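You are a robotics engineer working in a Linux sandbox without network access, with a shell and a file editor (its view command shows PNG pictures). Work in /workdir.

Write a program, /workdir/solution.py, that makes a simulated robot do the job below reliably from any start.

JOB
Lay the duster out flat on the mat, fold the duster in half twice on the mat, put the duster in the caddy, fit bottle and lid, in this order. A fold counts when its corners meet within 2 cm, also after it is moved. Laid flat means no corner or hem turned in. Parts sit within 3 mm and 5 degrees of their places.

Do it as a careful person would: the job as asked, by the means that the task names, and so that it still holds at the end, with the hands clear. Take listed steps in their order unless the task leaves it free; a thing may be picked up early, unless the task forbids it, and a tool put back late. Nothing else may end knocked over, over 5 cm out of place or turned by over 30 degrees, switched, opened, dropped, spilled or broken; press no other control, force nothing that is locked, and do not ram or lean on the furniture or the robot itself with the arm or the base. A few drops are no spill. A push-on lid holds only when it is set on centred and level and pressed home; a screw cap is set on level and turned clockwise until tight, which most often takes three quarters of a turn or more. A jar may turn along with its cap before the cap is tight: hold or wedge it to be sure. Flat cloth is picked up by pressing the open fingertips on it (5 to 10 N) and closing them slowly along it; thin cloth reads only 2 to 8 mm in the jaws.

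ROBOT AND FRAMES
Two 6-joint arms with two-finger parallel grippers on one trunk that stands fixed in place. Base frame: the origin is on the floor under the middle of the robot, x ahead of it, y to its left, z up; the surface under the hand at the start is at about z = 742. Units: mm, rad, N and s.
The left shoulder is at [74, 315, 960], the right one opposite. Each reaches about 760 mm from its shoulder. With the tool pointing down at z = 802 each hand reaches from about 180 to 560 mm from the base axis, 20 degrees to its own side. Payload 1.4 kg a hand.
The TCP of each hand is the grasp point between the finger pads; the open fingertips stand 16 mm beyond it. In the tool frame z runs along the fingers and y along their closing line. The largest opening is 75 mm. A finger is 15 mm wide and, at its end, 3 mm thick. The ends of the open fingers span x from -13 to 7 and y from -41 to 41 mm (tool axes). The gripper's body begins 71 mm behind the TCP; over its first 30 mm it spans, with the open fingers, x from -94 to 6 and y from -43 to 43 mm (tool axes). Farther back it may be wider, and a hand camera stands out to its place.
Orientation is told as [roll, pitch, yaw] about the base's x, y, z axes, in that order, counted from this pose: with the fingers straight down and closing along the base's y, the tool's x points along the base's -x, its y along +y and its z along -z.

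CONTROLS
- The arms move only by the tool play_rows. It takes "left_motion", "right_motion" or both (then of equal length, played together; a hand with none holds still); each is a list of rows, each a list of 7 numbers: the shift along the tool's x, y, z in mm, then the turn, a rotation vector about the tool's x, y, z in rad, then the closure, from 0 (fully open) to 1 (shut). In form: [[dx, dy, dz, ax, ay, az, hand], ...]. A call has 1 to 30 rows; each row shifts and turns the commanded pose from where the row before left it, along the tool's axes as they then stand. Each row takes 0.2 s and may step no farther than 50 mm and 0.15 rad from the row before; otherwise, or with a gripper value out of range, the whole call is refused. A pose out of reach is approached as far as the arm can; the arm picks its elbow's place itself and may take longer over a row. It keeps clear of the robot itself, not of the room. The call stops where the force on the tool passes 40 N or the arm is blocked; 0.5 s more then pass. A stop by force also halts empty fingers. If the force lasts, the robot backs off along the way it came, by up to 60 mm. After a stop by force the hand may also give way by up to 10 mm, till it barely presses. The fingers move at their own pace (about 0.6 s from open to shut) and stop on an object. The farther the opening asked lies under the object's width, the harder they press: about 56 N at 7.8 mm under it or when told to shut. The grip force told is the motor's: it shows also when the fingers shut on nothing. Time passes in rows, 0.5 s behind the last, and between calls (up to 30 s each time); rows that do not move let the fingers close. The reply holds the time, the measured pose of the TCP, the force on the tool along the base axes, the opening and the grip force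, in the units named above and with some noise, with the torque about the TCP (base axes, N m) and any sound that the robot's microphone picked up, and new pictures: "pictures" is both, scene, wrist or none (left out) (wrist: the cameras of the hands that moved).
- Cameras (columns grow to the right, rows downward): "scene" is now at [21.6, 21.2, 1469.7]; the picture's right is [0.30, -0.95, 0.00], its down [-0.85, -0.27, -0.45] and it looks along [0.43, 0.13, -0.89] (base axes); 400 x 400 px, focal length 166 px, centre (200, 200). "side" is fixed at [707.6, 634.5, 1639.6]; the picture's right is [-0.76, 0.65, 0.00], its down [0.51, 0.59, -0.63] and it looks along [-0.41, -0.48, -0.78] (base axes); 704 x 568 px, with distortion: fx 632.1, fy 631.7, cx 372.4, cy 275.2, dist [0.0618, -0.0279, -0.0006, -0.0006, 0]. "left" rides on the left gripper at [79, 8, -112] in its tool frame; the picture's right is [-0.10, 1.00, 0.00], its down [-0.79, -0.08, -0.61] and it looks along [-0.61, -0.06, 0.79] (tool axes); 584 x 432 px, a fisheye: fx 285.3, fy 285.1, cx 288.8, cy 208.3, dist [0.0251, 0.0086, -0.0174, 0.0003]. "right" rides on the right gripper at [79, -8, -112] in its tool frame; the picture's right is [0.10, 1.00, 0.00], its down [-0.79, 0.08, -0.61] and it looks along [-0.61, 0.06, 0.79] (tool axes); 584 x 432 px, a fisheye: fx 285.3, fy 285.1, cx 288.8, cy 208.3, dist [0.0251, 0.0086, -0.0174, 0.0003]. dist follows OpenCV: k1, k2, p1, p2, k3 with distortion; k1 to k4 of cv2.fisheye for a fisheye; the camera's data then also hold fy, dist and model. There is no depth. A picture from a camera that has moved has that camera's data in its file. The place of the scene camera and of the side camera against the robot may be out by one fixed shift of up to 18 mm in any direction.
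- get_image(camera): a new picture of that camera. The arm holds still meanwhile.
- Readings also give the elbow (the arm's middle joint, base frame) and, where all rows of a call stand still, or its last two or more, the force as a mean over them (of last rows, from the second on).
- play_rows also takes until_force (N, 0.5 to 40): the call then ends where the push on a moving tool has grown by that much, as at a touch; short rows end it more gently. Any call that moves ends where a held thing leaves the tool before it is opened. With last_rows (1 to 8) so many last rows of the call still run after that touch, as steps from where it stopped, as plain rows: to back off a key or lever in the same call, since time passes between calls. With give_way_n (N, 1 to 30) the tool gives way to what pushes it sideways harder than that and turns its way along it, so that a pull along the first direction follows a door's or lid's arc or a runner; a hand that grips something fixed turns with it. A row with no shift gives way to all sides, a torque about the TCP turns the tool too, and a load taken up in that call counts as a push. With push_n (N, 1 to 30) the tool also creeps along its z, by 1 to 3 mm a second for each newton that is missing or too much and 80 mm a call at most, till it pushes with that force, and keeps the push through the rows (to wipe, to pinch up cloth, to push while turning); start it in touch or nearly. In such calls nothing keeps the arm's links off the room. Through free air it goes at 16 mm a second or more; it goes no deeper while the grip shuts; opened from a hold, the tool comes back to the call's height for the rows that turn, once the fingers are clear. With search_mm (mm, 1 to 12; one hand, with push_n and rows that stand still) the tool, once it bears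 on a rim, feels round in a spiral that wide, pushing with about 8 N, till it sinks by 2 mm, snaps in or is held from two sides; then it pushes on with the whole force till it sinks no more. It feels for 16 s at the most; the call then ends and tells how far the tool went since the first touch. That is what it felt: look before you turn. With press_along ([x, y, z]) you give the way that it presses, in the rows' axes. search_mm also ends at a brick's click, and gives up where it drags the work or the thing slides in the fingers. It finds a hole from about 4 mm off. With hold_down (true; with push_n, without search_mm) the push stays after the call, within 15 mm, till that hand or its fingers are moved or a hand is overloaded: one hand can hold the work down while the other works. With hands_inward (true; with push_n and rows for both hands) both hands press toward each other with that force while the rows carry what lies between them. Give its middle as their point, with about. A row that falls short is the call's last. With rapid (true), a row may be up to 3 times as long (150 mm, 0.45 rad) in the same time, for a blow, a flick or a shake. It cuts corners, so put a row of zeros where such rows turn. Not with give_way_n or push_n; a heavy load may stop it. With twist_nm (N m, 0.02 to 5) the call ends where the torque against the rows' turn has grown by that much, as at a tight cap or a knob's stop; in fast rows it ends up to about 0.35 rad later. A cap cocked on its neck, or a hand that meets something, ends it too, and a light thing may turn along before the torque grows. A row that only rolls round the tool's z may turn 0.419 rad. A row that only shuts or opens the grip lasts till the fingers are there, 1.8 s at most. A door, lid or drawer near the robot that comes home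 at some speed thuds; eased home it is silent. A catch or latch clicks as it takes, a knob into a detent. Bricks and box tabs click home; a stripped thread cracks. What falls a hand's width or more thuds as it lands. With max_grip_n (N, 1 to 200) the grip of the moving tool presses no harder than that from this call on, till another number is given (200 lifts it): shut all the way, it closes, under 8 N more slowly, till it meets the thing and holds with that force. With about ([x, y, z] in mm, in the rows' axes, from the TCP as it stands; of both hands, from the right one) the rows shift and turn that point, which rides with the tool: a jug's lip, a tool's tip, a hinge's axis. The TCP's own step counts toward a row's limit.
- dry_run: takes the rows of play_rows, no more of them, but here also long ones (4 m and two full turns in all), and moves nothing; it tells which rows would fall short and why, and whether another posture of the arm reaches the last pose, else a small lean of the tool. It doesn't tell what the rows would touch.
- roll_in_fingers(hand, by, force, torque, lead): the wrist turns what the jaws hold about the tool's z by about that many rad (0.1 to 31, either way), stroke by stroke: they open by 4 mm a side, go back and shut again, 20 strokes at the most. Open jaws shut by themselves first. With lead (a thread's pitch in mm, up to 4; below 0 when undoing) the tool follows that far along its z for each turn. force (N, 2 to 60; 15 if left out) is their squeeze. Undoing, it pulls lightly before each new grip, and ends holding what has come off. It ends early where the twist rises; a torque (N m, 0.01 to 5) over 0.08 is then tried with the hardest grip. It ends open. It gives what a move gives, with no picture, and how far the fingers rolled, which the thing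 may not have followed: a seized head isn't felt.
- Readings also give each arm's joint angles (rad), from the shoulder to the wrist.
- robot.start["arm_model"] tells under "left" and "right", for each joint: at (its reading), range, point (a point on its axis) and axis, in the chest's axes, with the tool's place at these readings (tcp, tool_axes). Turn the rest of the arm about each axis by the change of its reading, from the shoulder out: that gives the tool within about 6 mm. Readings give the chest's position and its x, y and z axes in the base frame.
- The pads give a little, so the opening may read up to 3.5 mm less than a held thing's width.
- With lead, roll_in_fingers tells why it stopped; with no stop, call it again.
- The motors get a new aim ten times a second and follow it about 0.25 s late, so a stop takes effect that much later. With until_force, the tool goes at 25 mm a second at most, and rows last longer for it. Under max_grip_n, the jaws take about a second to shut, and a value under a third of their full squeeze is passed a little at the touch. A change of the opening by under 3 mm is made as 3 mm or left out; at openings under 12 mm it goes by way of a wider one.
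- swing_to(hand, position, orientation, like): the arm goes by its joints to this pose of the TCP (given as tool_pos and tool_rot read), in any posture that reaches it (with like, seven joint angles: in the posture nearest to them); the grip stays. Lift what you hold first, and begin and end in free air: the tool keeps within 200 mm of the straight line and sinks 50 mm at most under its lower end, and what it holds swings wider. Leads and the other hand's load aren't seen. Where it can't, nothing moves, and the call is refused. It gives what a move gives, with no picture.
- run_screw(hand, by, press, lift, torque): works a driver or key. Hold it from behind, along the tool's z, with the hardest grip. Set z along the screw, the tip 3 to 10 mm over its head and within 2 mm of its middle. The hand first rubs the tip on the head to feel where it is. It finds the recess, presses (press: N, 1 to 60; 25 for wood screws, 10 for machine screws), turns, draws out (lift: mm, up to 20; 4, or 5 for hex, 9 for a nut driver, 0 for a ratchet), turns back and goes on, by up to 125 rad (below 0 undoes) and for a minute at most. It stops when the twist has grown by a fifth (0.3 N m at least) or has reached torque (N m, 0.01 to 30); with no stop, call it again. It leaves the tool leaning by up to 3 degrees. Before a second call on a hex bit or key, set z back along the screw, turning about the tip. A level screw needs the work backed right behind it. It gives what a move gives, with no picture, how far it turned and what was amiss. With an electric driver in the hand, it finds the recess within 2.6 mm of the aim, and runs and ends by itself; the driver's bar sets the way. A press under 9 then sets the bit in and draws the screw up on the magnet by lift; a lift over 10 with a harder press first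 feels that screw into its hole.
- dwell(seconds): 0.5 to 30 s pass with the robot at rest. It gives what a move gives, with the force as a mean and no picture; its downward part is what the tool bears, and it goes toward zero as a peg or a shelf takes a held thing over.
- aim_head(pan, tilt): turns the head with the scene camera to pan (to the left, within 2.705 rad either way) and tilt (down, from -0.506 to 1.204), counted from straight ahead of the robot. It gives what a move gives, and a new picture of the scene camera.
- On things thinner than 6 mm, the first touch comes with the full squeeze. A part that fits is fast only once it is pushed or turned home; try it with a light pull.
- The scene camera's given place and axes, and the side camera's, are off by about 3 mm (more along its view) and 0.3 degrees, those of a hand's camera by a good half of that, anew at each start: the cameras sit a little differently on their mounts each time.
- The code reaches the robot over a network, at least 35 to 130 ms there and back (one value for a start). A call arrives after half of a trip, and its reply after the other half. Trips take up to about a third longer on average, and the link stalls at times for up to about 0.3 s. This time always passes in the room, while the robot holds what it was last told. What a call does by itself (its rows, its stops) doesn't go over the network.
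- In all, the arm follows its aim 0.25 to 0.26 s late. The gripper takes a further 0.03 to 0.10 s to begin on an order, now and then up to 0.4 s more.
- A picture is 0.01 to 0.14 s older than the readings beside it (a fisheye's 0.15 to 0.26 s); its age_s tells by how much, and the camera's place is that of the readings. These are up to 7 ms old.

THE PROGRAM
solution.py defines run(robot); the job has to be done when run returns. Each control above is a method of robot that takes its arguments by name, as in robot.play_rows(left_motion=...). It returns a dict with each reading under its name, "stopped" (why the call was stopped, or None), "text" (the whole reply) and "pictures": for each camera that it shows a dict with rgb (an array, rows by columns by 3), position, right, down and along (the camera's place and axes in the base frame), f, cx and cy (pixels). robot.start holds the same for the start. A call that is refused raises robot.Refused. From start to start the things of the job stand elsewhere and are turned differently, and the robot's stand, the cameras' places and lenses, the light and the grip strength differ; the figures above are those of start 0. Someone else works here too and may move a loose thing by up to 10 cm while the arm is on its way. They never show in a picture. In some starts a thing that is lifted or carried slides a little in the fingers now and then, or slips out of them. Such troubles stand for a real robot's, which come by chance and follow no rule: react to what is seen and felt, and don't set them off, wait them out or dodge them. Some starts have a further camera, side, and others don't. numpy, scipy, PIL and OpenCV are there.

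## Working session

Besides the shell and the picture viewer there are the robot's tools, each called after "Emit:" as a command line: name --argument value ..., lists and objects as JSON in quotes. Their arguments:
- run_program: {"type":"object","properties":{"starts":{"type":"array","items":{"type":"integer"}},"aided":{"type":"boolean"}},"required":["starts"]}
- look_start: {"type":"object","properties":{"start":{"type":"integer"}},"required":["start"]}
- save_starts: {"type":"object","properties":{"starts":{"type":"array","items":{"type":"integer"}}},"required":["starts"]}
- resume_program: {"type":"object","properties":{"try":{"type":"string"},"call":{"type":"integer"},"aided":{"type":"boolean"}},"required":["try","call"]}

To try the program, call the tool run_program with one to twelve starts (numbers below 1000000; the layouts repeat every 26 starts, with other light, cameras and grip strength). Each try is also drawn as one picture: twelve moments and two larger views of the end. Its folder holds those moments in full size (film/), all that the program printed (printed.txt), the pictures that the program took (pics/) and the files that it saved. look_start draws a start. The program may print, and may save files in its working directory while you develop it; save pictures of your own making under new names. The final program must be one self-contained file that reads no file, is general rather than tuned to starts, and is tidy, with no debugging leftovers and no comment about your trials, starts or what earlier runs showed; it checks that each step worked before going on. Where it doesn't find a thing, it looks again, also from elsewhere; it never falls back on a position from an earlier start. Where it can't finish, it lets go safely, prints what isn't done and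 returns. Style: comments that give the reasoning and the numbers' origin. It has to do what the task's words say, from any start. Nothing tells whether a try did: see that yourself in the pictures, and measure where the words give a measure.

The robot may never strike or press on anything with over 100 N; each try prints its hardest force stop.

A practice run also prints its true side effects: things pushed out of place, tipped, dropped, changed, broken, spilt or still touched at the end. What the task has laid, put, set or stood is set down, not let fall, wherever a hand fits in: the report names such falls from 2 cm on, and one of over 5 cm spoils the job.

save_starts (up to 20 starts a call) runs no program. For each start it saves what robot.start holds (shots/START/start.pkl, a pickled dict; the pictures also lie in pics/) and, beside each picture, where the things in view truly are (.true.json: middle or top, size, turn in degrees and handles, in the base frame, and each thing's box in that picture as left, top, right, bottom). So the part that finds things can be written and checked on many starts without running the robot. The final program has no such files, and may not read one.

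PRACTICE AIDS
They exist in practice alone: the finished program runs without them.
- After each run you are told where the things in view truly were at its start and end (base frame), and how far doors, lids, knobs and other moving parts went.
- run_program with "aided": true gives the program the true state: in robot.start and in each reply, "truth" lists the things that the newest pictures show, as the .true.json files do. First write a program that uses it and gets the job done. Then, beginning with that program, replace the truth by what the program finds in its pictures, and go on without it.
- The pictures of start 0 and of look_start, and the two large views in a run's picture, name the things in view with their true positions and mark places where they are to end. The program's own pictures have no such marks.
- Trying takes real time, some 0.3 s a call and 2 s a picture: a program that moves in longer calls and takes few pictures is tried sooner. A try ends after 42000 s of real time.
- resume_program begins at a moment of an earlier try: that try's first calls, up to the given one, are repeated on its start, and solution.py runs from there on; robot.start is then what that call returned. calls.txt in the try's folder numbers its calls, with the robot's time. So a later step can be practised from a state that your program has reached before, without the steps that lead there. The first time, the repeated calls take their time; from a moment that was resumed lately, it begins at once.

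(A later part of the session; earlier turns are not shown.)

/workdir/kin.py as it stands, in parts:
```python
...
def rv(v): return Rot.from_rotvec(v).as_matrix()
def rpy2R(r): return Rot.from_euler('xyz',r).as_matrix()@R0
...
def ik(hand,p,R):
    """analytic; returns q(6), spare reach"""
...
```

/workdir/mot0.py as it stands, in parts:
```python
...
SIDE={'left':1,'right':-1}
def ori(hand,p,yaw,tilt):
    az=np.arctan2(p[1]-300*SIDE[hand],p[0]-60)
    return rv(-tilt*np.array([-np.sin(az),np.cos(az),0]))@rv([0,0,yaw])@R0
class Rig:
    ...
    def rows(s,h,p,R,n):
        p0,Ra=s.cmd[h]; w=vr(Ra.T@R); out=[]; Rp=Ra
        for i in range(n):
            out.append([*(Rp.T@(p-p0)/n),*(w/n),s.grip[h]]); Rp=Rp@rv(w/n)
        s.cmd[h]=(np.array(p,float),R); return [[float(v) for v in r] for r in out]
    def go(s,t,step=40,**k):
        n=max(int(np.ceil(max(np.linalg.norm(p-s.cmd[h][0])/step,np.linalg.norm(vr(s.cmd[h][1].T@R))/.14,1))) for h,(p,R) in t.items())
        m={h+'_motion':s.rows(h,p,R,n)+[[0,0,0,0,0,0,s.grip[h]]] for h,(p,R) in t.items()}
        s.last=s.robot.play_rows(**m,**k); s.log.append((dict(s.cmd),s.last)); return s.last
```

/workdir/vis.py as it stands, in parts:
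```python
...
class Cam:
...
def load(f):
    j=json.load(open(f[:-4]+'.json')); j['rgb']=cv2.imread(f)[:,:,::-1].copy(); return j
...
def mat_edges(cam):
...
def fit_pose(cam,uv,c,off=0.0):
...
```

Emit:
run_program --starts '[0,14,11]' --aided true

```text
start 0: the program ran to its end; ended at 131 s after 50 calls; force stops 0; side effects: none; picture: runs/004_start0/film.png
truly, at the start (base frame, mm): duster middle [467.0, 121.0, 766.0], its own corners [[461.0, 108.0, 743.0], [478.0, 26.0, 743.0], [466.0, 182.0, 780.0], [530.0, 202.0, 743.0]], 20% lying open; mat top [380.0, 100.0, 742.0], turned -90.0 degrees; caddy top [340.0, -245.0, 744.0], turned -90.0 degrees; polish bottle middle [534.0, 366.0, 792.0], turned 109.0 degrees; caddy lid middle [282.0, 457.0, 760.0], turned -96.0 degrees; caddy middle [364.0, -245.0, 767.0], turned -90.0 degrees
truly, at the end (base frame, mm): duster middle [467.0, 121.0, 766.0], its own corners [[461.0, 108.0, 743.0], [478.0, 26.0, 743.0], [466.0, 182.0, 780.0], [530.0, 202.0, 743.0]], 20% lying open; mat top [380.0, 100.0, 742.0], turned -90.0 degrees; caddy top [340.0, -245.0, 744.0], turned -90.0 degrees; polish bottle middle [534.0, 366.0, 792.0], turned 109.0 degrees; caddy lid middle [282.0, 457.0, 760.0], turned -96.0 degrees; caddy middle [364.0, -245.0, 767.0], turned -90.0 degrees
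[6.4, 5.9, 1.3]
right None [ 0.2 -1.8 -6.3] [-0.028  0.014  0.018] [6.5, 4.6, 2.8]
right None [  2.9  -1.5 -10.4] [-0.013 -0.004  0.003] [-0.5, -1.5, -4.0]
right None [-1.9 -2.   4.2] [ 0.025  0.009 -0.015] [-6.8, -8.7, -6.3]
right None [-2.9 -0.5 -4.3] [-0.009  0.025 -0.008] [4.9, 4.8, 1.0]
right None [ 1.3 -6.2 -6.9] [-0.024  0.011 -0.022] [0.8, -0.4, -0.9]
right None [ 0.8 -1.2  2.7] [ 0.007 -0.021  0.028] [-4.6, -8.6, -1.9]
right None [-3.7  0.4 -4.4] [-0.024  0.019 -0.009] [3.4, 6.3, -0.6]
right None [ 1.4 -2.5  1.6] [ 0.013 -0.017 -0.019] [-2.7, -8.3, -3.6]
right None [-4.7  1.8 -2.3] [-0.008  0.02  -0.003] [1.4, 6.3, 0.2]
right None [-2.9  1.   5.9] [ 0.012 -0.018  0.031] [-6.8, -6.9, -3.8]
right None [ 0.6  2.3 -6. ] [-0.009  0.016 -0.019] [5.8, 4.6, 3.9]
right None [ 2.8 -2.7  3.2] [-0.006 -0.022  0.019] [-7.7, -6.0, -3.5]
right None [ 4.8  5.7 -0.1] [ 0.022  0.003 -0.018] [4.6, 1.9, 3.9]
left None [-9.7  2.3 -1.9] [-0.001  0.014 -0.024] [-5.3, 3.3, -2.9]
left None [ 5.1 -1.9 -3.3] [-0.012  0.003  0.026] [5.8, -0.9, 1.2]
left None [-2.4 -0.4 -1.1] [-0.02   0.005 -0.011] [-4.1, 7.0, -3.4]
left None [-2.1 -1.4 -1.3] [ 0.011  0.021 -0.026] [4.8, -3.8, 2.7]
left None [ 0.4 -4.9  7.1] [-0.017 -0.009  0.019] [1.6, -1.6, 2.8]
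left None [ 2.8 -4.   3.2] [-0.001  0.012 -0.01 ] [2.3, -1.6, 0.8]
left None [0.5 0.6 4. ] [ 0.013 -0.013 -0.02 ] [-0.7, -0.7, 3.6]
left None [3.7 3.5 0.5] [-0.015 -0.008  0.021] [-3.8, 6.1, -4.7]
left None [-2.5  1.9 -0.2] [ 0.009 -0.015 -0.013] [-7.4, 1.0, -5.0]
left None [-3.2  2.6 -0.4] [0.014 0.027 0.002] [6.3, -0.4, 1.0]
left None [-2.6 -0.6 -9.6] [0.004 0.019 0.013] [-0.2, 1.5, -3.9]
left None [-0.9  1.1  4.8] [ 0.012 -0.02  -0.021] [-11.5, 0.7, -3.1]
left None [0.6 0.5 0.6] [0.009 0.014 0.023] [3.9, -1.2, 2.2]
left None [-1.6  5.1 -1.5] [ 0.015 -0.013 -0.006] [-5.5, 3.0, -3.1]
left None [-1.7  5.5  0.9] [ 0.001 -0.018 -0.009] [-4.7, 4.6, -4.6]
left None [-1.3 -0.6 -2.3] [0.003 0.023 0.031] [6.3, -1.6, 1.7]
left None [-3.3  6.2  0.6] [-0.001  0.01  -0.02 ] [-4.4, 5.9, -1.1]
left None [-2.   0.8 -3.9] [0.023 0.011 0.019] [4.5, -5.5, 1.2]
left None [ 7.1 -4.1 -0.1] [ 0.002 -0.019 -0.019] [3.8, -3.2, 2.5]
left None [-7.8 -2.1 -4.9] [-0.001  0.023  0.013] [-3.5, 0.6, -3.9]
left None [2.6 1.3 3.8] [ 0.008 -0.016 -0.012] [0.5, 0.4, 2.9]
left None [ -7.8   5.1 -13.4] [0.013 0.049 0.019] [0.1, 1.2, -3.3]
left None [-1.2 -4.5 -0.9] [-0.02  -0.015  0.005] [-5.7, 2.0, -5.8]
left None [0.5 1.1 7.5] [ 0.003 -0.013 -0.006] [1.3, 0.6, 2.7]

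start 14: the program ran to its end; ended at 134 s after 50 calls; force stops 0; side effects: none; picture: runs/004_start14/film.png
truly, at the start (base frame, mm): duster middle [471.0, 20.0, 762.0], its own corners [[479.0, 15.0, 743.0], [521.0, -73.0, 743.0], [438.0, 68.0, 762.0], [466.0, 119.0, 743.0]], 21% lying open; mat top [430.0, 0.0, 742.0], turned -90.0 degrees; caddy top [390.0, -345.0, 744.0], turned -90.0 degrees; polish bottle middle [546.0, 336.0, 792.0], turned 2.0 degrees; caddy lid middle [388.0, 395.0, 760.0], turned -14.0 degrees; caddy middle [414.0, -345.0, 767.0], turned -90.0 degrees
truly, at the end (base frame, mm): duster middle [471.0, 20.0, 762.0], its own corners [[479.0, 15.0, 743.0], [521.0, -73.0, 743.0], [438.0, 68.0, 762.0], [466.0, 119.0, 743.0]], 21% lying open; mat top [430.0, 0.0, 742.0], turned -90.0 degrees; caddy top [390.0, -345.0, 744.0], turned -90.0 degrees; polish bottle middle [546.0, 336.0, 792.0], turned 2.0 degrees; caddy lid middle [388.0, 395.0, 760.0], turned -14.0 degrees; caddy middle [414.0, -345.0, 767.0], turned -90.0 degrees
]
right None [ 2.  -3.5  4.5] [ 0.014 -0.016 -0.024] [-4.6, -6.9, -4.6]
right None [-0.6 -1.3 -5.5] [-0.03   0.004  0.028] [3.7, 5.8, 1.0]
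right None [ -2.4  -1.2 -12.1] [-0.029  0.028 -0.008] [0.0, 1.0, -1.4]
right None [-0.9 -1.   2.5] [ 0.022  0.005 -0.011] [-7.8, -6.1, -5.2]
right None [ 0.4  2.9 10.5] [ 0.018 -0.019 -0.006] [0.4, 0.6, 3.6]
right None [ 0.9 -1.3 -5.1] [-0.012  0.017 -0.015] [3.2, 4.8, 1.5]
right None [-0.2 -2.5  1.3] [-0.001 -0.016  0.024] [-4.4, -5.6, -1.6]
right None [-2.7 -0.5 -2.9] [-0.015  0.021 -0.01 ] [4.6, 5.0, 0.4]
right None [ 0.6 -5.   1.4] [ 0.012 -0.014 -0.019] [-4.4, -6.2, -2.9]
right None [-2.  -0.1 -2.1] [-0.004  0.025 -0.001] [3.1, 3.8, 0.5]
right None [ 3.4 -5.2  2.5] [ 0.006 -0.024  0.018] [-5.0, -7.2, -2.5]
right None [ -0.4  -3.  -10.6] [-0.032  0.018  0.011] [5.4, 4.5, 1.0]
right None [-2.5  2.9  1.1] [ 0.02  -0.004 -0.016] [-8.9, -2.9, -4.7]
left None [-5.9  3.2  1.3] [-0.006  0.012  0.015] [-6.1, 5.9, -2.6]
left None [ 2.1 -2.5 -4.8] [ 0.009 -0.008 -0.025] [3.5, -2.8, 1.1]
left None [-0.4 -1.  -4.2] [-0.     0.021  0.027] [7.8, -4.2, 2.4]
left None [-0.5  2.   0.6] [ 0.003  0.014 -0.024] [4.3, -2.0, 2.2]
left None [-3.8 -1.6 -6. ] [0.007 0.03  0.017] [6.8, -3.7, 0.1]
left None [-2.2 -2.2 -2.6] [ 0.014  0.021 -0.013] [3.9, -4.5, 3.1]
left None [-0.3  0.7  2.4] [ 0.015  0.002 -0.022] [2.6, -1.6, 2.3]
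left None [-1.3  0.6  0.9] [-0.019 -0.008  0.019] [-7.5, 3.4, -2.2]
left None [-1.6 -1.   3.2] [-0.026 -0.009  0.004] [-7.2, 5.7, -3.5]
left None [-1.1  0.3  6.6] [-0.016 -0.018  0.024] [-9.9, 2.9, -6.8]
left None [ 0.   3.7 -2.9] [ 0.025  0.024 -0.011] [6.1, -1.8, 1.7]
left None [1.3 4.  1.8] [ 0.003 -0.021 -0.012] [-6.1, 4.5, -4.2]
left None [0.4 2.6 8.8] [ 0.001 -0.01   0.018] [-0.2, 0.6, 2.5]
left None [0.5 1.6 4.3] [-0.016 -0.015 -0.026] [-6.9, 10.7, -3.2]
left None [-0.8  1.  -4.6] [ 0.019  0.019 -0.016] [4.1, -2.5, 2.9]
left None [-1.5  1.1  4.6] [-0.021  0.002  0.024] [-7.6, 7.5, -1.7]
left None [ 6.5 -5.  -2.2] [-0.005 -0.003 -0.014] [4.8, -4.0, 1.9]
left None [-1.1 -0.4  4.8] [-0.011 -0.013  0.016] [-10.3, 2.7, -4.3]
left None [-0.7 -0.1 -4.2] [-0.002  0.027  0.015] [4.9, -3.7, 3.7]
left None [3.1 3.6 8.3] [ 0.    -0.013 -0.013] [-0.4, 0.8, 1.7]
left None [ -6.5   6.5 -15.4] [0.032 0.055 0.013] [-0.3, 0.8, -2.4]
left None [-0.4 -3.8  4.7] [-0.029 -0.024  0.009] [-7.9, 3.9, -5.9]
left None [1.3 2.7 8.8] [-0.002 -0.009 -0.012] [0.9, -0.3, 2.8]
left None [-1.9 -2.2 -4.6] [ 0.013  0.027 -0.022] [6.0, -2.4, 1.0]

start 11: the program ran to its end; ended at 121 s after 50 calls; force stops 0; side effects: none; picture: runs/004_start11/film.png
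truly, at the start (base frame, mm): duster middle [580.0, 109.0, 765.0], its own corners [[586.0, 107.0, 743.0], [646.0, 44.0, 743.0], [573.0, 174.0, 753.0], [574.0, 212.0, 744.0]], 23% lying open; mat top [530.0, 100.0, 742.0], turned -90.0 degrees; caddy top [490.0, -245.0, 744.0], turned -90.0 degrees; polish bottle middle [754.0, 393.0, 792.0], turned 179.0 degrees; caddy lid middle [492.0, 443.0, 760.0], turned -14.0 degrees; caddy middle [514.0, -245.0, 767.0], turned -90.0 degrees
truly, at the end (base frame, mm): duster middle [580.0, 109.0, 765.0], its own corners [[586.0, 107.0, 743.0], [646.0, 44.0, 743.0], [573.0, 174.0, 753.0], [574.0, 212.0, 744.0]], 23% lying open; mat top [530.0, 100.0, 742.0], turned -90.0 degrees; caddy top [490.0, -245.0, 744.0], turned -90.0 degrees; polish bottle middle [754.0, 393.0, 792.0], turned 179.0 degrees; caddy lid middle [492.0, 443.0, 760.0], turned -14.0 degrees; caddy middle [514.0, -245.0, 767.0], turned -90.0 degrees
4.1]
right None [-0.6 -1.5  6.6] [ 0.012  0.009 -0.014] [0.5, -1.7, 1.6]
right None [ 5.6 -2.7  6.3] [ 0.008 -0.028  0.018] [-9.0, -10.9, -3.9]
right None [ -2.   -1.1 -10.3] [-0.021  0.023 -0.018] [6.6, 8.7, 1.2]
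right None [-2.6 -2.2 -9.3] [-0.03   0.013  0.027] [9.0, 7.0, 3.3]
right None [ 2.7 -5.2 -8.8] [-0.027  0.013 -0.026] [7.5, 7.5, 3.4]
right None [-0.2  1.1  8.4] [-0.008 -0.007  0.027] [-0.6, -0.3, 2.2]
right None [ 6.5 -0.7 -7.7] [-0.01  -0.002  0.007] [-0.1, -2.3, -3.4]
right None [-0.9 -0.3  3.1] [-0.015 -0.027  0.02 ] [-9.0, -4.2, -5.1]
right None [-1.1 -0.2  1. ] [ 0.01   0.018 -0.013] [4.0, 3.3, 4.1]
right None [-2.1  2.8 12. ] [ 0.021  0.002 -0.01 ] [0.7, 1.7, 2.8]
right None [-2.9  2.6 -9.3] [-0.021  0.024  0.033] [5.9, 6.8, -0.7]
right None [ 1.5 -1.1  5.6] [ 0.009 -0.023  0.008] [-7.0, -8.9, -2.5]
right None [ 8.2  1.9 -6.6] [-0.011 -0.012  0.014] [6.5, 4.9, 0.1]
left None [-1.7  1.1  4.3] [-0.016  0.007  0.01 ] [-0.1, 1.1, 2.3]
left None [3.4 4.  2.9] [-0.003 -0.029 -0.009] [-5.6, 6.4, -4.0]
left None [-1.1 -0.8  3.2] [-0.014 -0.007  0.009] [-9.6, 2.9, -1.4]
left None [  1.7  -4.3 -10.4] [-0.005  0.015  0.01 ] [-1.8, 0.3, -4.6]
left None [ 0.6  5.7 10.6] [ 0.013 -0.012 -0.01 ] [0.9, 0.9, 2.4]
left None [-1.4  0.9 -3.4] [-0.006  0.031  0.018] [5.6, -1.3, 1.7]
left None [-1.9  2.1  0.7] [ 0.013 -0.015 -0.019] [-6.8, 1.4, -1.1]
left None [ 2.4 -2.   1.6] [ 0.002 -0.027  0.005] [-8.3, 0.9, -2.2]
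left None [-1.9 -0.5 -1.4] [-0.01   0.008  0.016] [-5.1, 4.7, -4.8]
left None [-5.5  1.7  4.1] [ 0.016  0.005 -0.021] [-9.8, 1.2, -2.5]
left None [ 0.5 -1.  -0.6] [0.004 0.013 0.014] [5.8, -1.7, 1.3]
left None [2.5 3.9 4. ] [ 0.014 -0.029 -0.01 ] [-12.2, 1.2, -4.4]
left None [-2.3  1.7 -4.5] [0.007 0.031 0.014] [6.0, -1.8, 0.3]
left None [-6.  -0.3  1.4] [-0.003  0.004  0.023] [-8.4, 0.8, -3.6]
left None [ 5.8 -0.7  6.7] [-0.016 -0.035  0.016] [1.4, -0.6, 1.3]
left None [-8.9 -1.3  1.4] [ 0.002  0.016 -0.029] [-6.2, 1.9, -2.1]
left None [-5.2  5.3  1.9] [ 0.001  0.016 -0.004] [-5.3, 3.9, -1.6]
left None [1.5 4.3 0.8] [ 0.008 -0.013 -0.01 ] [-5.3, 3.4, -1.9]
left None [ 0.8  0.2 -2.8] [0.005 0.024 0.016] [6.3, -0.5, 1.7]
left None [1.2 4.5 5.1] [ 0.002 -0.028 -0.007] [-9.8, 2.0, -5.7]
left None [-0.5 -3.8 -2.7] [-0.016  0.022  0.008] [5.6, -2.0, 4.0]
left None [-0.7  1.9  8.6] [-0.022 -0.009  0.021] [0.6, 0.6, 2.9]
left None [ 2.1 -0.1  2.7] [ 0.005 -0.029 -0.016] [-8.8, 1.7, -4.4]
left None [-7.5  4.2  0.6] [ 0.001  0.015 -0.014] [-8.6, 4.3, -7.0]
```

```bash
cd /workdir; cat > t2.py <<'E'
from vis import *
from kin import *
import pickle,sys
np.set_printoptions(precision=1,suppress=True,linewidth=200)
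out=[]
for s in (0,14,11):
    mat,log=pickle.load(open(f'runs/004_start{s}/log.pkl','rb'))
    for cmd,r in log:
        for h,pic in r['pictures'].items():
            cam=Cam(pic); uv=mat_edges(cam)
            x,rms,cnt,inl=fit_pose(cam,uv,np.array(mat[:2]),0.5)
            p=np.array(r[h+'_tool_pos']); R=rpy2R(r[h+'_tool_rot'])
            pt=cam.p+x[:3]+rv(x[3:])@(p-cam.p); Rt=rv(x[3:])@R
            q=np.delete(r[h+'_joint angles'],2); qc=ik(h,*cmd[h])[0]
            dq=ik(h,pt,Rt)[0]-ik(h,p,R)[0]
            good=rms<.25 and np.sort(cnt)[1]>15
            out.append(dict(s=s,h=h,q=q,qc=qc,x=x,p=p,R=R,pt=pt,Rt=Rt,good=good,cnt=cnt,uv=uv[inl],pic={k:v for k,v in pic.items() if k!='rgb'},mat=mat,F=r[h+'_force'],T=r[h+'_torque']))
            if s==0: print(h[0],good*1,cnt,'%.2f'%rms,'q',q,'lag',(q-qc)*1e3//1,'dq',dq*1e3//1,pt-p)
pickle.dump(out,open('caldata.pkl','wb'))
E
python3 t2.py
```

```text
r 1 [ 64  87  65 120] 0.11 q [ 0.8  0.3  1.6  0.7  1.6 -1.5] lag [ 3. 18. -9. 16. 10. 21.] dq [ 27.  -3.  44. -45.  30.  68.] [-8.3  2.8 -9.9]
r 1 [117  57   0  43] 0.07 q [0.8 0.7 1.2 0.7 1.5 1.1] lag [  6.  -1. -14.  16.  10. -25.] dq [ 10.  -3.  29. -33.  11. -16.] [-2.7  2.1 -6.3]
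r 1 [90 68 95 56] 0.10 q [ 0.8  0.4  1.3  1.2  1.6 -0.8] lag [-10.  22. -24.  -3. -15.  21.] dq [ 23.  -4.  41. -60.   3.  79.] [-5.1 10.6 -8.9]
r 1 [92 64  0 87] 0.08 q [0.8 0.6 0.8 1.3 1.5 1.1] lag [ -4. -22.   5.   5. -11. -26.] dq [  5. -22.  72. -65.   5. -17.] [ 0.5  2.5 -8.1]
r 1 [ 74  63 101 127] 0.11 q [ 0.8 -0.1  1.9  1.   1.6 -0.6] lag [ -4.  16. -20.  22. -11.  20.] dq [ 31.  12.  13. -40.  16.  77.] [-3.5 10.9 -5.7]
r 1 [48 82 78 19] 0.15 q [ 1.  -0.1  1.9  0.8  1.6 -0.9] lag [ -6. -24.   4.  16. -11.  17.] dq [ 28.  13.  20. -36.  22.  59.] [-5.4  6.7 -8.5]
r 1 [111  39   0  70] 0.06 q [0.6 0.4 1.2 1.1 1.5 0.9] lag [  4. -24.  27. -20.  10. -23.] dq [ 16. -13.  49. -64.  14.   0.] [ 0.6  7.  -6.4]
r 1 [90 78 14 76] 0.10 q [0.7 0.2 1.5 1.1 1.5 0.4] lag [-10.  18. -17.  10.  -9.  17.] dq [ 17.   4.  28. -56.   9.  57.] [ 1.7 10.5 -7.4]
r 1 [102  66  77 173] 0.13 q [ 0.9  0.1  2.   0.8  1.6 -0.8] lag [ -8.  19. -14.  15. -10.  14.] dq [ 27.  14.  13. -39.  13.  61.] [-4.4  8.2 -6.7]
r 1 [ 85  94 110   0] 0.09 q [ 1.1  0.6  1.1  1.3  1.6 -0.5] lag [ -5. -19.  17. -27.  11. -19.] dq [   9.  -11.   56. -107.   11.   18.] [  3.1  13.  -10.2]
r 1 [ 59  98  60 136] 0.11 q [0.7 0.5 1.4 1.3 1.6 0.6] lag [  3.  22.  -6.   7.  12. -19.] dq [ 19.  13.   8. -42.   9.  13.] [ 1.4  8.7 -8.7]
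r 0 [150   9   0  83] 0.39 q [0.6 0.4 1.4 0.8 1.5 0.8] lag [  0.  26. -24.  24.   7. -22.] dq [ -15.  476. -867.  568.  -29.   44.] [38.1 22.6 12. ]
r 1 [99 62  0 86] 0.06 q [0.9 0.2 1.4 1.  1.5 0.9] lag [ -5.   2.  34. -29.   4. -14.] dq [ 11.  -1.  40. -63.  17.  18.] [ 2.5  7.3 -7.6]
r 0 [ 52 112  54   0] 0.44 q [ 0.9  0.6  0.9  1.2  1.6 -0.3] lag [ -8. -30.  32. -20. -16.  18.] dq [  19.  369. -633.  321.    0.   26.] [15.1 35.  -3.9]
r 1 [ 68  56 124 185] 0.09 q [ 0.6  0.5  1.5  1.   1.6 -0.5] lag [ 0. 16. -9. 17. -5.  8.] dq [ 28.   0.  23. -33.   8.  54.] [-6.7  9.6 -5.9]
r 0 [  0  95 143   0] 0.07 q [ 1.2  0.3  1.7  0.6  1.6 -1.4] lag [-6.  6.  7. 12.  4. 13.] dq [ -3.  23. -21.   9.   1.  31.] [ 1.9  1.3 -4.6]
r 1 [114  70 107   9] 0.11 q [ 1.1  0.8  1.1  1.4  1.6 -0.3] lag [  7. -25.  27. -20.  17. -19.] dq [ 15.   4.  29. -66.  18.  11.] [ -0.    8.6 -10.9]
r 1 [100  80 113   1] 0.09 q [ 1.   0.4  1.7  0.8  1.6 -0.7] lag [  6.  25. -23.  27.  -1.  15.] dq [20. 10. 15. -7. 10. 61.] [-9.7 -0.5 -7.8]
r 1 [ 30  77 122  25] 0.08 q [ 1.2  0.5  1.3  1.3  1.6 -1.2] lag [ -3. -24.  30. -27.  11.  18.] dq [  13.  -22.   72. -101.   10.   58.] [-2.6  6.3 -9.8]
r 1 [50 64 86 78] 0.13 q [ 1.  -0.1  2.3  0.7  1.6 -1.4] lag [ 11.  13. -10.  13.  -8.  15.] dq [ 32.  18.   6. -12.  15.  57.] [-7.   2.4 -5.8]
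r 1 [107  76   0  88] 0.07 q [0.8 0.6 1.  1.1 1.5 0.9] lag [  5. -22.  16. -16.  -5. -26.] dq [ 12. -12.  51. -67.   8.  -8.] [-0.3  6.8 -7. ]
r 1 [ 97  50  73 106] 0.13 q [ 0.6  0.3  1.3  1.   1.6 -1. ] lag [  7.  26. -20.  13.  11.  24.] dq [ 32. -15.  57. -50.  17.  75.] [-9.1 10.2 -9.7]
r 1 [88 89 37 57] 0.08 q [0.6 0.6 1.1 1.2 1.6 0.2] lag [ -3. -11.   3.  -7.  12. -25.] dq [ 19. -16.  52. -67.  14.   8.] [-0.3  8.1 -6.6]
r 1 [76 93 86  0] 0.10 q [ 0.8  0.2  1.3  1.2  1.6 -0.6] lag [ -5.  19. -22. -11. -11.  17.] dq [ 25.  -6.  49. -66.  15.  72.] [-3.  11.2 -9. ]
l 1 [ 75 111  58  35] 0.09 q [0.3 0.1 1.8 1.2 1.6 1.5] lag [  0. -22.  33.   0.  -6. -25.] dq [   7.    7.   21.  -30.    7. -137.] [-4.8  1.4 -7.8]
l 1 [ 50 113 116  59] 0.09 q [ 0.4  0.1  1.7  1.3  1.6 -0.7] lag [-13.  22. -12. -12. -13.  13.] dq [ 21.  16.  14. -34.  -4. -46.] [ 3.9 -6.6 -8.7]
l 1 [ 95   0  80 114] 0.09 q [ 0.9  0.5  1.2  1.5  1.6 -0.3] lag [ -1. -20.  30. -25. -18. -13.] dq [  6.   7.  33. -54.   4. -99.] [  6.5  -4.6 -11.7]
l 1 [ 70 115   1  90] 0.08 q [0.7 0.1 1.8 1.1 1.5 0.9] lag [  4.  21. -20.  21.  -9. -20.] dq [  13.   26.    3.  -18.   10. -112.] [  0.3   0.8 -10. ]
l 1 [ 97 189  87  73] 0.11 q [ 0.3  0.2  1.8  1.1  1.6 -1.2] lag [  7. -10. -21.  16. -12.  27.] dq [ 28.   7.  17. -20.  -5. -38.] [-1.  -9.3 -6.7]
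l 1 [ 29   9 107  91] 0.07 q [ 0.9 -0.3  2.   1.1  1.6 -1.1] lag [ -9.  21. -32.  13. -16. -13.] dq [  7.  21.  20. -31.  -5. -98.] [ 3.6 -6.4 -8.8]
l 1 [89 90  0 68] 0.09 q [ 0.1 -0.2  2.3  0.7  1.6  0.2] lag [  4. -11.  -9.   7.   9. -19.] dq [ 41.  21.   6. -25.  21. -76.] [ 1.8 -4.3 -6. ]
l 1 [ 52   0  67 125] 0.07 q [ 0.9  0.2  1.4  1.2  1.6 -0.5] lag [-15. -13.  18. -20.  -3.   6.] dq [  9.  -2.  44. -58.  10. -64.] [ 4.5 -4.8 -9.1]
l 1 [78 68 64 65] 0.09 q [ 0.2  0.2  1.4  1.4  1.6 -0.3] lag [  1. -27.  33. -23.  11. -12.] dq [ 33.  -7.  39. -42.   6. -73.] [ 2.3 -6.7 -7.6]
l 1 [ 71 102  86  60] 0.10 q [ 0.2  0.1  2.   0.9  1.6 -0.2] lag [ -1.  14. -14.  29.   8.  -1.] dq [ 25.  15.   8.   5.   5. -72.] [-4.4 -2.4 -5.7]
l 1 [ 84  24  72 104] 0.10 q [ 0.6  0.1  1.8  1.   1.6 -0.2] lag [  3.  12.  21. -15.  -2.  17.] dq [ 17.  15.  18. -39.   9. -73.] [ 4.3 -3.9 -8.5]
l 1 [137 107   0  25] 0.07 q [0.2 0.8 1.  1.4 1.6 1. ] lag [  4. -26.  19. -14.  16. -14.] dq [ 21.   3.  16. -30.   9. -96.] [-1.8 -4.9 -6.3]
l 1 [106  63   0  71] 0.07 q [ 0.2 -0.3  2.2  0.7  1.6  0. ] lag [  7.  14. -18.  18.  22.  23.] dq [ 37.  21.   8. -19.  25. -41.] [ 1.  -4.9 -6.7]
l 1 [ 75 115  31 105] 0.12 q [ 0.3 -0.   1.9  1.3  1.6  0.8] lag [ -6. -19.  21. -11.  18. -10.] dq [ 15.  22.   7. -39.   9. -88.] [ 4.4 -0.8 -8.1]
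l 1 [84 73 33 54] 0.10 q [0.6 0.3 1.2 1.4 1.5 1.3] lag [ -6. -33.  40. -24.   6. -18.] dq [   5.    8.   30.  -41.   14. -106.] [  1.9   1.  -11.7]
l 1 [ 53  71 114  62] 0.09 q [ 0.5  0.2  1.8  1.1  1.6 -0.4] lag [ -6.  21. -15.  15. -10.  25.] dq [ 16.  22.   4. -16.  -2. -52.] [ 0.9 -3.8 -7.3]
l 1 [43 96 72 78] 0.09 q [0.9 0.4 1.7 1.1 1.6 0.4] lag [ -7. -20.  25.  -2.  -9. -27.] dq [   0.   24.   -4.  -18.    6. -133.] [ 5.8  3.2 -7.7]
l 1 [ 88  32  89 103] 0.09 q [ 0.7  0.4  1.8  0.9  1.6 -1.2] lag [  8.  18. -12.  13.  13.  24.] dq [ 16.  19.   3.  -4.   7. -46.] [-2.1 -3.6 -7. ]
l 1 [70 29 80 96] 0.09 q [ 0.7 -0.   1.8  1.1  1.6 -0.2] lag [  3.  18. -16. -17.  10. -18.] dq [  21.   18.   19.  -43.   10. -107.] [ 5.9 -4.3 -9. ]
l 1 [100  31 109  66] 0.08 q [ 0.4 -0.   1.6  1.2  1.6 -1. ] lag [13. -7. 19. 10.  1. 27.] dq [ 32.  -7.  49. -37.   9. -32.] [ -1.5  -8.6 -10.1]
l 1 [ 56 101  96  60] 0.09 q [ 0.5  0.2  1.9  1.   1.6 -0.1] lag [  2.  -8. -10.   5.  14. -11.] dq [  18.   21.   -2.  -11.   14. -105.] [ 3.4  0.9 -5.2]
l 0 [157  16  43  18] 0.49 q [ 0.5  0.   1.8  0.9  1.6 -0.2] lag [-6.  7. 30. 11. -7. 17.] dq [ -75.  274. -340.  197.  -73. -137.] [44.9  0.1 -0. ]
l 0 [142   7  50  25] 0.46 q [ 0.5  0.   1.5  1.3  1.6 -0.3] lag [  7. -20.  24. -29.  -8.  18.] dq [ -89.  235. -285.   90.  -89. -165.] [54.2 -1.2  1.6]
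l 1 [ 41  57  79 100] 0.10 q [0.9 0.  2.1 0.8 1.6 0.1] lag [  4. -16. -17.  26.  12.  -4.] dq [   2.   28.    0.   -6.    9. -109.] [ 3.9  4.3 -7.6]
```

```bash
cd /workdir; cat >> kin.py <<'E'
def fk(hand,q,full=False):
    side=1 if hand=='left' else -1
    R=rv([0,0,-side*q[0]]); p=np.array([60,300*side,960.]); P=[p];A=[np.array([0,0,-side*1.])]
    p=p+R@[20,0,0];P.append(p);A.append(R[:,1]);R=R@rv([0,q[1],0])
    p=p+R@[0,0,264];P.append(p);A.append(R[:,1]);R=R@rv([0,q[2]-np.pi/2,0])
    p=p+R@[245,0,60];P.append(p);A.append(R[:,1]);R=R@rv([0,q[3],0])
    p=p+R@[74,0,0];P.append(p);A.append(side*R[:,2]);R=R@rv([0,0,side*(q[4]-np.pi/2)])
    P.append(p);A.append(-side*R[:,0]);R=R@rv([-side*q[5],0,0])
    p=p+R@[166.3,0,-44]; R=R@np.array([[0,0,1],[0,1,0],[-1,0,0.]])
    return (p,R,np.array(P),np.array(A)) if full else (p,R)
E
cat > t3.py <<'E'
from kin import *
import pickle
from scipy.optimize import least_squares
np.set_printoptions(precision=1,suppress=True,linewidth=200)
D=[d for d in pickle.load(open('caldata.pkl','rb')) if d['good']]
d=D[0]; print(fk(d['h'],d['q'])[0],d['p'])
keys=sorted({(d['s'],d['h']) for d in D})
def cross_feats(d):
    p,R,P,A=fk(d['h'],d['q'],True)
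    J=np.vstack([np.cross(A,d['p']-P).T,A.T])
    g=np.array([0,0,-1.])
    com=[(1,(P[1]+P[2])/2,1.2),(2,(P[2]+P[3])/2,1.0),(3,P[4],.45),(4,P[4],.4),(5,p-R@[30,0,95],.8)]
    tau=np.array([sum(m*np.cross(c-P[j],g)@A[j] for l,c,m in com if l>=j) for j in range(6)])*9.81e-3
    return J,tau
for d in D:
    d['J'],d['tau']=cross_feats(d); d['lag']=d['q']-d['qc']
    d['y']=np.r_[d['pt']-d['p'],Rot.from_matrix(d['Rt']@d['R'].T).as_rotvec()]
W=np.array([1,1,1,250,250,250.])
def fit(feats,name,mount=True,show=False):
    print(name)
    for k in keys:
        S=[d for d in D if (d['s'],d['h'])==k]; rows=[];ys=[]
        for d in S:
            cols=[d['J']]+[d['J']*f(d) for f in feats]
            if mount: cols+=[np.vstack([d['R'],np.zeros((3,3))])*1e3*.3,np.vstack([np.zeros((3,3)),d['R']])*.3]
            rows.append(np.hstack(cols)*W[:,None]); ys.append(d['y']*W)
        A=np.vstack(rows);y=np.concatenate(ys)
        x=np.linalg.solve(A.T@A+np.eye(A.shape[1])*(0.5/.02)**2,A.T@y); r=(y-A@x).reshape(-1,6)
        print(k,len(S),'rms',r.std(0),'|',*[x[i:i+6]*1e3 for i in range(0,len(x),6)])
        if show:
            for d,e in zip(S,r): print('   ',np.linalg.solve(d['J'],e/W)*1e3//1,d['lag']*1e3//1,d['tau'],e)
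if __name__=='__main__':
    fit([],'offsets')
    fit([lambda d:d['tau']],'grav')
    fit([lambda d:d['tau'],lambda d:np.sign(d['lag'])],'grav+sign')
    fit([lambda d:d['tau'],lambda d:d['lag']/.02],'grav+lin')
    fit([lambda d:d['tau'],lambda d:np.tanh(d['lag']/.008)],'grav+tanh')
E
python3 t3.py
```

```text
[426.4  10.6 969.8] [426.6  10.7 969.7]
offsets
(0, 'left') 22 rms [3.1 2.5 1.7 2.2 2.4 6.1] | [ 13.    8.3  31.9 -33.2   7.6 -79.1] [-12.1  -4.7  -6.    4.9 -16.   24.4]
(0, 'right') 21 rms [3.1 2.6 1.3 4.1 2.8 6.4] | [ 18.1   0.3  65.8 -81.5  14.6  33.8] [-11.2   0.7 -26.3 -12.5 -12.3   9.5]
(11, 'left') 21 rms [3.6 3.2 1.9 2.8 4.1 4.6] | [  8.6   3.5  46.2 -72.1  11.9  14. ] [ -4.3  -3.  -21.7  11.5 -12.7  -5.8]
(11, 'right') 22 rms [3.1 2.7 2.  1.8 2.3 5.2] | [ 18.   17.9   2.5 -18.9  47.5  13.9] [-11.5  -6.8  -0.7   0.8  -8.7   0.9]
(14, 'left') 20 rms [3.  3.6 1.6 2.7 2.2 7.1] | [ 18.7   2.6  23.7 -28.8  54.5  57. ] [ -7.7  -2.3  -4.5  -1.  -21.2 -18. ]
(14, 'right') 22 rms [4.6 5.1 4.2 2.6 3.  4.9] | [  3.7  60.8 -26.5  31.4  48.1 -54.5] [-15.    2.5  -3.1  -3.4  -8.6 -18.2]
grav
(0, 'left') 22 rms [3.1 2.5 1.7 1.9 2.3 5.9] | [ 12.8  21.9  51.9 -32.9   7.2 -79.8] [  0.   -1.6  -4.2   6.   -6.2 220. ] [-11.7  -4.7  -6.5   2.4 -22.   24.9]
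(0, 'right') 21 rms [2.9 2.4 1.4 3.5 2.4 4.4] | [ 17.8   9.   78.5 -70.8  14.1  31.3] [  0.   -0.8  -5.1  19.4 -56.  461.2] [-12.8   2.  -14.2 -11.  -32.3  10.6]
(11, 'left') 21 rms [3.  3.  1.8 2.5 3.4 3.8] | [  8.7 -21.7  45.  -67.6  12.5  12.8] [  0.    1.2  -2.1  39.2  39.8 279.8] [-1.7 -3.5  6.1 14.3  4.9 -4.7]
(11, 'right') 22 rms [2.4 2.5 1.4 2.  1.8 4.5] | [ 17.9  39.9 -56.9  -8.6  41.5   8. ] [   0.    -1.7    9.     7.7 -194.   287.7] [-21.6  -9.5   0.3  17.4 -67.9  -0.2]
(14, 'left') 20 rms [2.9 3.7 1.5 2.5 2.  6.7] | [ 18.6   6.7  -2.5 -17.7  54.9  56.8] [  0.   -0.5   2.7  10.9 -27.8 239.3] [ -8.3  -2.9   5.8   1.3 -29.9 -17.3]
(14, 'right') 22 rms [3.9 5.2 1.9 2.7 2.3 3.8] | [  3.4 113.8 -58.1  38.   43.5 -56.8] [   0.    -5.2    3.4   12.1 -121.9  306.3] [-18.5   0.2  -4.5  21.2 -52.8 -16.4]
grav+sign
(0, 'left') 22 rms [2.4 2.5 1.5 1.3 1.7 2.6] | [ 11.   10.5  12.6 -17.6   5.1 -74.6] [ 0.  -0.4 -0.1 -0.2 68.2 59.7] [ 4.5  2.9  2.5  9.2  0.8 22.8] [-4.8 -4.7 10.3 -6.8  7.8 23.2]
(0, 'right') 21 rms [2.3 2.6 1.5 2.8 1.5 2.1] | [ 17.6  -8.7  56.7 -56.6  13.9  29.6] [  0.    0.5  -3.4  18.9 -27.4  85.4] [ 2.1  1.9  0.9  7.8  3.2 23.8] [-10.5   2.3   2.1 -10.4 -17.    9.5]
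(11, 'left') 21 rms [2.5 2.  1.8 2.4 2.8 2. ] | [ 10.  -30.6  51.7 -51.7  13.1  10.6] [  0.    1.9  -4.5  33.1   2.7 121.5] [ 3.8  0.3  0.4  7.1  1.5 18.2] [ -4.2  -2.3  16.3  14.8 -10.1  -4.6]
(11, 'right') 22 rms [1.6 1.7 1.4 1.2 1.1 1.5] | [ 17.5  34.1 -51.   -7.1  41.1  18.3] [   0.    -1.1    6.4   13.7 -125.2   57. ] [ 4.   0.9  0.6  6.2  2.3 21.7] [-14.   -6.2   5.9  17.8 -40.1   2. ]
(14, 'left') 20 rms [2.5 3.2 1.2 1.2 1.4 2.8] | [ 19.5 -11.2 -25.2 -15.9  54.3  58.8] [  0.    1.6   5.6   8.3 -11.1  -0.8] [ 2.4  3.  -0.4  6.2  3.  27.2] [ -4.2  -3.6   9.4  -1.7 -13.5 -19.6]
(14, 'right') 22 rms [2.4 3.7 2.  2.2 2.4 2.8] | [  1.3 107.5 -43.4  31.   42.6 -59.9] [  0.   -4.7   1.3  13.3 -80.7  33.4] [ 7.3  2.1  0.4  1.9 10.  19.2] [-16.1  -0.1  -5.3  19.7 -25.1 -20.9]
grav+lin
(0, 'left') 22 rms [2.3 2.4 1.4 1.1 1.2 1.8] | [ 10.9   8.7 -14.4  -7.6   5.4 -78.8] [ 0.  -0.2  3.3  0.5 39.7 25. ] [14.   3.3  4.1 13.4  3.4 26.8] [-5.7 -6.3 17.3 -3.7 -1.4 24.8]
(0, 'right') 21 rms [2.2 2.5 1.6 2.2 1.5 1.4] | [ 17.4  -9.3  52.3 -46.4  11.9  31.5] [  0.    0.3  -3.5  17.1 -47.8  35.4] [ 5.6  2.4  4.1 14.   6.7 26.1] [-12.2   1.6   9.2  -3.6 -25.2  10.5]
(11, 'left') 21 rms [2.1 1.9 1.8 2.  2.3 1.2] | [ 10.7 -33.1  25.9 -36.9  13.5  11.8] [  0.    1.9  -0.9  23.6 -52.9  75.5] [14.2  2.7  5.3 14.6  2.6 23.4] [ -7.7  -2.5  23.9  17.8 -31.4  -4.2]
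(11, 'right') 22 rms [1.6 1.8 1.5 1.1 1.1 1.2] | [ 18.2  35.  -44.8  -6.7  39.6  20. ] [   0.    -1.3    5.5   12.9 -106.7   27.4] [14.2  0.9  1.4  7.8  4.2 21.9] [-12.8  -8.    7.   23.9 -31.    3.3]
(14, 'left') 20 rms [2.4 3.3 1.  1.3 1.1 1.5] | [ 19.6 -13.2 -34.6 -14.8  53.9  61.4] [  0.    1.8   7.    3.8   9.  -62.2] [11.3  5.1  3.9 10.5  4.  32.7] [ -3.   -2.7  11.8  -5.3  -8.2 -20.9]
(14, 'right') 22 rms [2.4 3.5 1.9 1.9 2.6 2.1] | [  2.6 101.8 -63.3  37.5  42.3 -58. ] [  0.   -4.4   4.2   7.7 -66.2  -3.2] [28.2  2.3  3.3  8.2 19.8 24.7] [-14.2   1.4   0.8  16.1 -15.3 -17.8]
grav+tanh
(0, 'left') 22 rms [2.4 2.5 1.5 1.2 1.4 2.4] | [ 11.4   9.9  -0.  -11.7   4.5 -75.5] [ 0.  -0.4  1.4 -1.2 53.5 52.1] [ 6.6  2.9  3.  11.6  2.  26. ] [-5.1 -4.3 14.1 -8.9  3.  24. ]
(0, 'right') 21 rms [2.3 2.6 1.6 2.7 1.6 2. ] | [ 17.6  -7.6  60.3 -55.   12.9  29.8] [  0.    0.3  -4.2  19.  -29.7  78.7] [ 3.1  2.   2.   9.9  4.2 24.7] [-10.7   1.9   3.6  -7.2 -18.2   9.6]
(11, 'left') 21 rms [2.4 2.1 1.8 2.3 2.7 1.7] | [ 10.5 -30.1  47.9 -49.2  13.   10.9] [  0.    1.9  -4.1  31.2 -12.5 112. ] [ 6.9  1.1  1.4  8.9  1.8 20.1] [ -4.5  -2.1  17.1  15.4 -15.2  -4.4]
(11, 'right') 22 rms [1.7 1.7 1.4 1.2 1.1 1.5] | [ 18.   34.3 -49.7  -8.5  40.7  18.7] [   0.    -1.2    6.5   12.5 -114.5   48.7] [ 6.7  1.   0.6  6.8  2.7 22.2] [-13.6  -7.3   5.1  19.4 -35.7   2.5]
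(14, 'left') 20 rms [2.5 3.3 1.  1.2 1.3 2.3] | [ 19.4  -9.8 -21.5 -16.2  54.   59.3] [  0.    1.4   5.    7.   -6.7 -23.4] [ 4.5  4.1  1.7  8.6  2.7 29.8] [ -4.1  -2.9   9.3  -3.5 -13.5 -19.9]
(14, 'right') 22 rms [2.4 3.6 1.9 2.  2.6 2.6] | [  2.6 105.9 -43.2  31.4  42.3 -59.4] [  0.   -4.6   1.2  11.7 -77.1  33.4] [12.7  2.5  1.3  3.6 13.3 21.2] [-14.9   0.7  -4.7  18.  -21.6 -18.8]
```

```bash
cd /workdir; cat > t4.py <<'E'
from t3 import *
Z=np.zeros((3,3));I=np.eye(3)
def blocks(d):
    p,R,P,A=fk(d['h'],d['q'],True)
    L=[P[1]-P[0],P[2]-P[1],P[3]-P[2],P[4]-P[3]]; L=np.array([l/np.linalg.norm(l) for l in L]).T
    sk=np.array([np.cross(e,d['p']-P[0]) for e in I]).T
    lag=d['lag']/.02
    return dict(off=d['J'],grav=d['J']*d['tau']*[0,.3,.3,1,1,1],lin=d['J']*lag,sgn=d['J']*np.sign(lag),
      mount=np.hstack([np.vstack([d['R'],Z])*100,np.vstack([Z,d['R']])*.15]),
      base=np.vstack([I,Z])*300,baserot=np.vstack([sk,I])[:,:2],links=np.vstack([L,np.zeros((3,4))])*200,
      rotonly=np.vstack([np.zeros((3,6)),d['J'][3:]]),q=d['J']*(d['q']-[.6,.3,1.5,1,1.57,0]),
      linrot=np.vstack([np.zeros((3,6)),d['J'][3:]])*lag,
      sin=np.hstack([d['J']*np.sin(2*d['q']),d['J']*np.cos(2*d['q'])])*.5)
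for d in D: d['B']=blocks(d)
def fit(names,show=True):
    print(names); allr=[]
    for k in keys:
        S=[d for d in D if (d['s'],d['h'])==k]
        A=np.vstack([np.hstack([d['B'][n] for n in names])*W[:,None] for d in S]);y=np.concatenate([d['y']*W for d in S])
        x=np.linalg.solve(A.T@A+np.eye(A.shape[1])*(0.5/.02)**2,A.T@y); r=(y-A@x).reshape(-1,6); allr.append(r)
        i=np.cumsum([0]+[S[0]['B'][n].shape[1] for n in names])
        if show: print(k,r.std(0),'|',*[np.round(x[a:b]*1e3).astype(int) for a,b in zip(i,i[1:])])
    print('   all',np.round(np.vstack(allr).std(0),2).tolist())
if __name__=='__main__':
  b=['off','lin','grav','mount']
  for e in ([],['base'],['baserot'],['links'],['rotonly'],['q'],['sgn'],['linrot'],['sin']): fit(b+e,False)
  fit(b+['base'])
  for e in (['baserot'],['links'],['rotonly'],['q'],['sgn'],['linrot'],['sin']): fit(b+['base']+e,False)
E
python3 t4.py
```

```text
[426.4  10.6 969.8] [426.6  10.7 969.7]
['off', 'lin', 'grav', 'mount']
   all [2.24, 2.66, 1.56, 1.67, 1.73, 1.56]
['off', 'lin', 'grav', 'mount', 'base']
   all [1.69, 1.87, 1.49, 1.52, 1.4, 1.45]
['off', 'lin', 'grav', 'mount', 'baserot']
   all [2.16, 2.6, 1.42, 1.57, 1.63, 1.51]
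['off', 'lin', 'grav', 'mount', 'links']
   all [2.12, 2.33, 1.05, 1.54, 1.4, 1.55]
['off', 'lin', 'grav', 'mount', 'rotonly']
   all [2.17, 2.43, 1.5, 1.66, 1.61, 1.53]
['off', 'lin', 'grav', 'mount', 'q']
   all [1.63, 1.43, 1.28, 1.54, 1.65, 1.92]
['off', 'lin', 'grav', 'mount', 'sgn']
   all [2.12, 2.42, 1.56, 1.48, 1.57, 1.56]
['off', 'lin', 'grav', 'mount', 'linrot']
   all [1.98, 2.41, 1.5, 1.57, 1.59, 1.37]
['off', 'lin', 'grav', 'mount', 'sin']
   all [1.57, 1.44, 1.19, 1.49, 1.49, 1.83]
['off', 'lin', 'grav', 'mount', 'base']
(0, 'left') [1.5 1.5 1.5 1.  1.1 1.8] | [  5 -33  47   3   6 -90] [10  3  4 14  6 26] [  0   5 -15   4  51  24] [-18 -17  18   2   4  15] [ 21 -22 -25]
(0, 'right') [1.7 2.4 1.5 2.1 1.3 1.4] | [  4  -6  50 -28   7  22] [ 7  3  5 15  7 26] [  0   1 -20  10 -68  30] [-34  10 -31   0 -62   4] [ -8  16 -30]
(11, 'left') [1.8 1.6 1.7 2.  2.1 1.2] | [  9 -17  16  -8  13  11] [14  2  5 16  3 23] [  0   5 -19  14 -55  67] [-23  -9 -38  33 -58  -2] [  0  -1 -52]
(11, 'right') [1.1 1.7 1.4 1.1 0.9 1.2] | [ 10   5 -19  10  38  13] [12  1  2  9  5 22] [  0  -1   8   4 -84  18] [-37 -20 -48  37 -45   2] [ 10  23 -43]
(14, 'left') [2.3 2.3 1.1 1.2 1.1 1.4] | [ 24 -77  45 -14  54  70] [10  6  5 12  5 33] [  0  14   0  12  20 -64] [ -9  -8  58 -17 -11 -11] [ 32 -14 -10]
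(14, 'right') [1.5 1.5 1.5 1.4 1.6 1.6] | [ 14 -17  68  50  51 -52] [11  3  6 13 10 23] [  0   1 -22   7 -55  27] [-50  -6 -63 -12 -48  -6] [ 65  38 -49]
   all [1.69, 1.87, 1.49, 1.52, 1.4, 1.45]
['off', 'lin', 'grav', 'mount', 'base', 'baserot']
   all [1.75, 1.72, 1.34, 1.4, 1.36, 1.39]
['off', 'lin', 'grav', 'mount', 'base', 'links']
   all [1.22, 1.08, 1.04, 1.45, 1.32, 1.42]
['off', 'lin', 'grav', 'mount', 'base', 'rotonly']
   all [1.44, 1.33, 1.45, 1.45, 1.32, 1.42]
['off', 'lin', 'grav', 'mount', 'base', 'q']
   all [1.29, 1.19, 1.08, 1.37, 1.32, 1.48]
['off', 'lin', 'grav', 'mount', 'base', 'sgn']
   all [1.54, 1.66, 1.52, 1.34, 1.18, 1.41]
['off', 'lin', 'grav', 'mount', 'base', 'linrot']
   all [1.59, 1.63, 1.38, 1.44, 1.34, 1.37]
['off', 'lin', 'grav', 'mount', 'base', 'sin']
   all [1.22, 1.18, 1.14, 1.36, 1.19, 1.46]
```

```bash
cd /workdir; cat > e1.py <<'E'
def run(robot):
    g=Rig(robot); rng=np.random.default_rng(2)
    T={t['name']:t for t in robot.start['truth']}; mat=T['mat']['top']; du=np.array(T['duster']['centre'])
    bo=np.array(T['polish bottle']['centre']) if 'polish bottle' in T else np.zeros(3)
    for h in ('right','left'):
        sd=SIDE[h]; n=0
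        while n<30:
            p=np.array([mat[0]+rng.uniform(-170,120),mat[1]+rng.uniform(-200,200),rng.uniform(870,1020)])
            az=np.arctan2(p[1]-300*sd,p[0]-60)
            R=ori(h,p,az+rng.uniform(-1.7,1.7),rng.uniform(-.35,.6))
            q,spare=ik(h,p,R)
            if spare<4 or abs(q[3])>1.48 or p[0]<240: continue
            cp=p+R@[79,8*sd,-112]; v=np.array(mat)-cp; v/=np.linalg.norm(v)
            if v@(R@[-.3,0,.95])<.88: continue
            n+=1
            r=g.go({h:(p,R)})
            g.last=robot.play_rows(**{h+'_motion':[[0]*7]*3},pictures='wrist'); g.log.append((dict(g.cmd),g.last))
        p=np.array([260,420*sd,1000.]); g.go({h:(p,ori(h,p,0,0))})
    pickle.dump((mat,g.log),open('log.pkl','wb'))
    h='right' if du[1]<30 else 'left'; sd=SIDE[h]
    az=np.arctan2(du[1]-300*sd,du[0]-60); tilt=np.clip((np.hypot(du[1]-300*sd,du[0]-60)-470)/240,0,.6)
    R=ori(h,du,az,tilt)
    g.go({h:(du-R[:,2]*150,R)},pictures='wrist')
    g.go({h:(np.array([du[0],du[1],780]),R)},step=20,pictures='wrist')
    g.grip[h]=1.; g.go({h:g.cmd[h]}); r=g.go({h:g.cmd[h]},pictures='wrist'); print(r[h+'_width'])
    o='left' if h=='right' else 'right'
    po=np.array([300,(du[1]-sd*330),950.]); g.go({o:(po,ori(o,po,sd*1.0,0.3))})
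    for z,t in ((900,tilt),(1000,tilt+.3),(1100,tilt+.6)):
        p=np.array([du[0],du[1],z]); r=g.go({h:(p,ori(h,p,az,t))},step=25,pictures='both'); print(r[h+'_width'],[t for t in r['truth'] if t['name']=='duster'])
        robot.get_image(camera=o)
    robot.get_image(camera='side')
E
(cat mot0.py; sed -n '/^def ik/,$p' kin.py; cat e1.py) > solution.py
```

```text
(no output)
```

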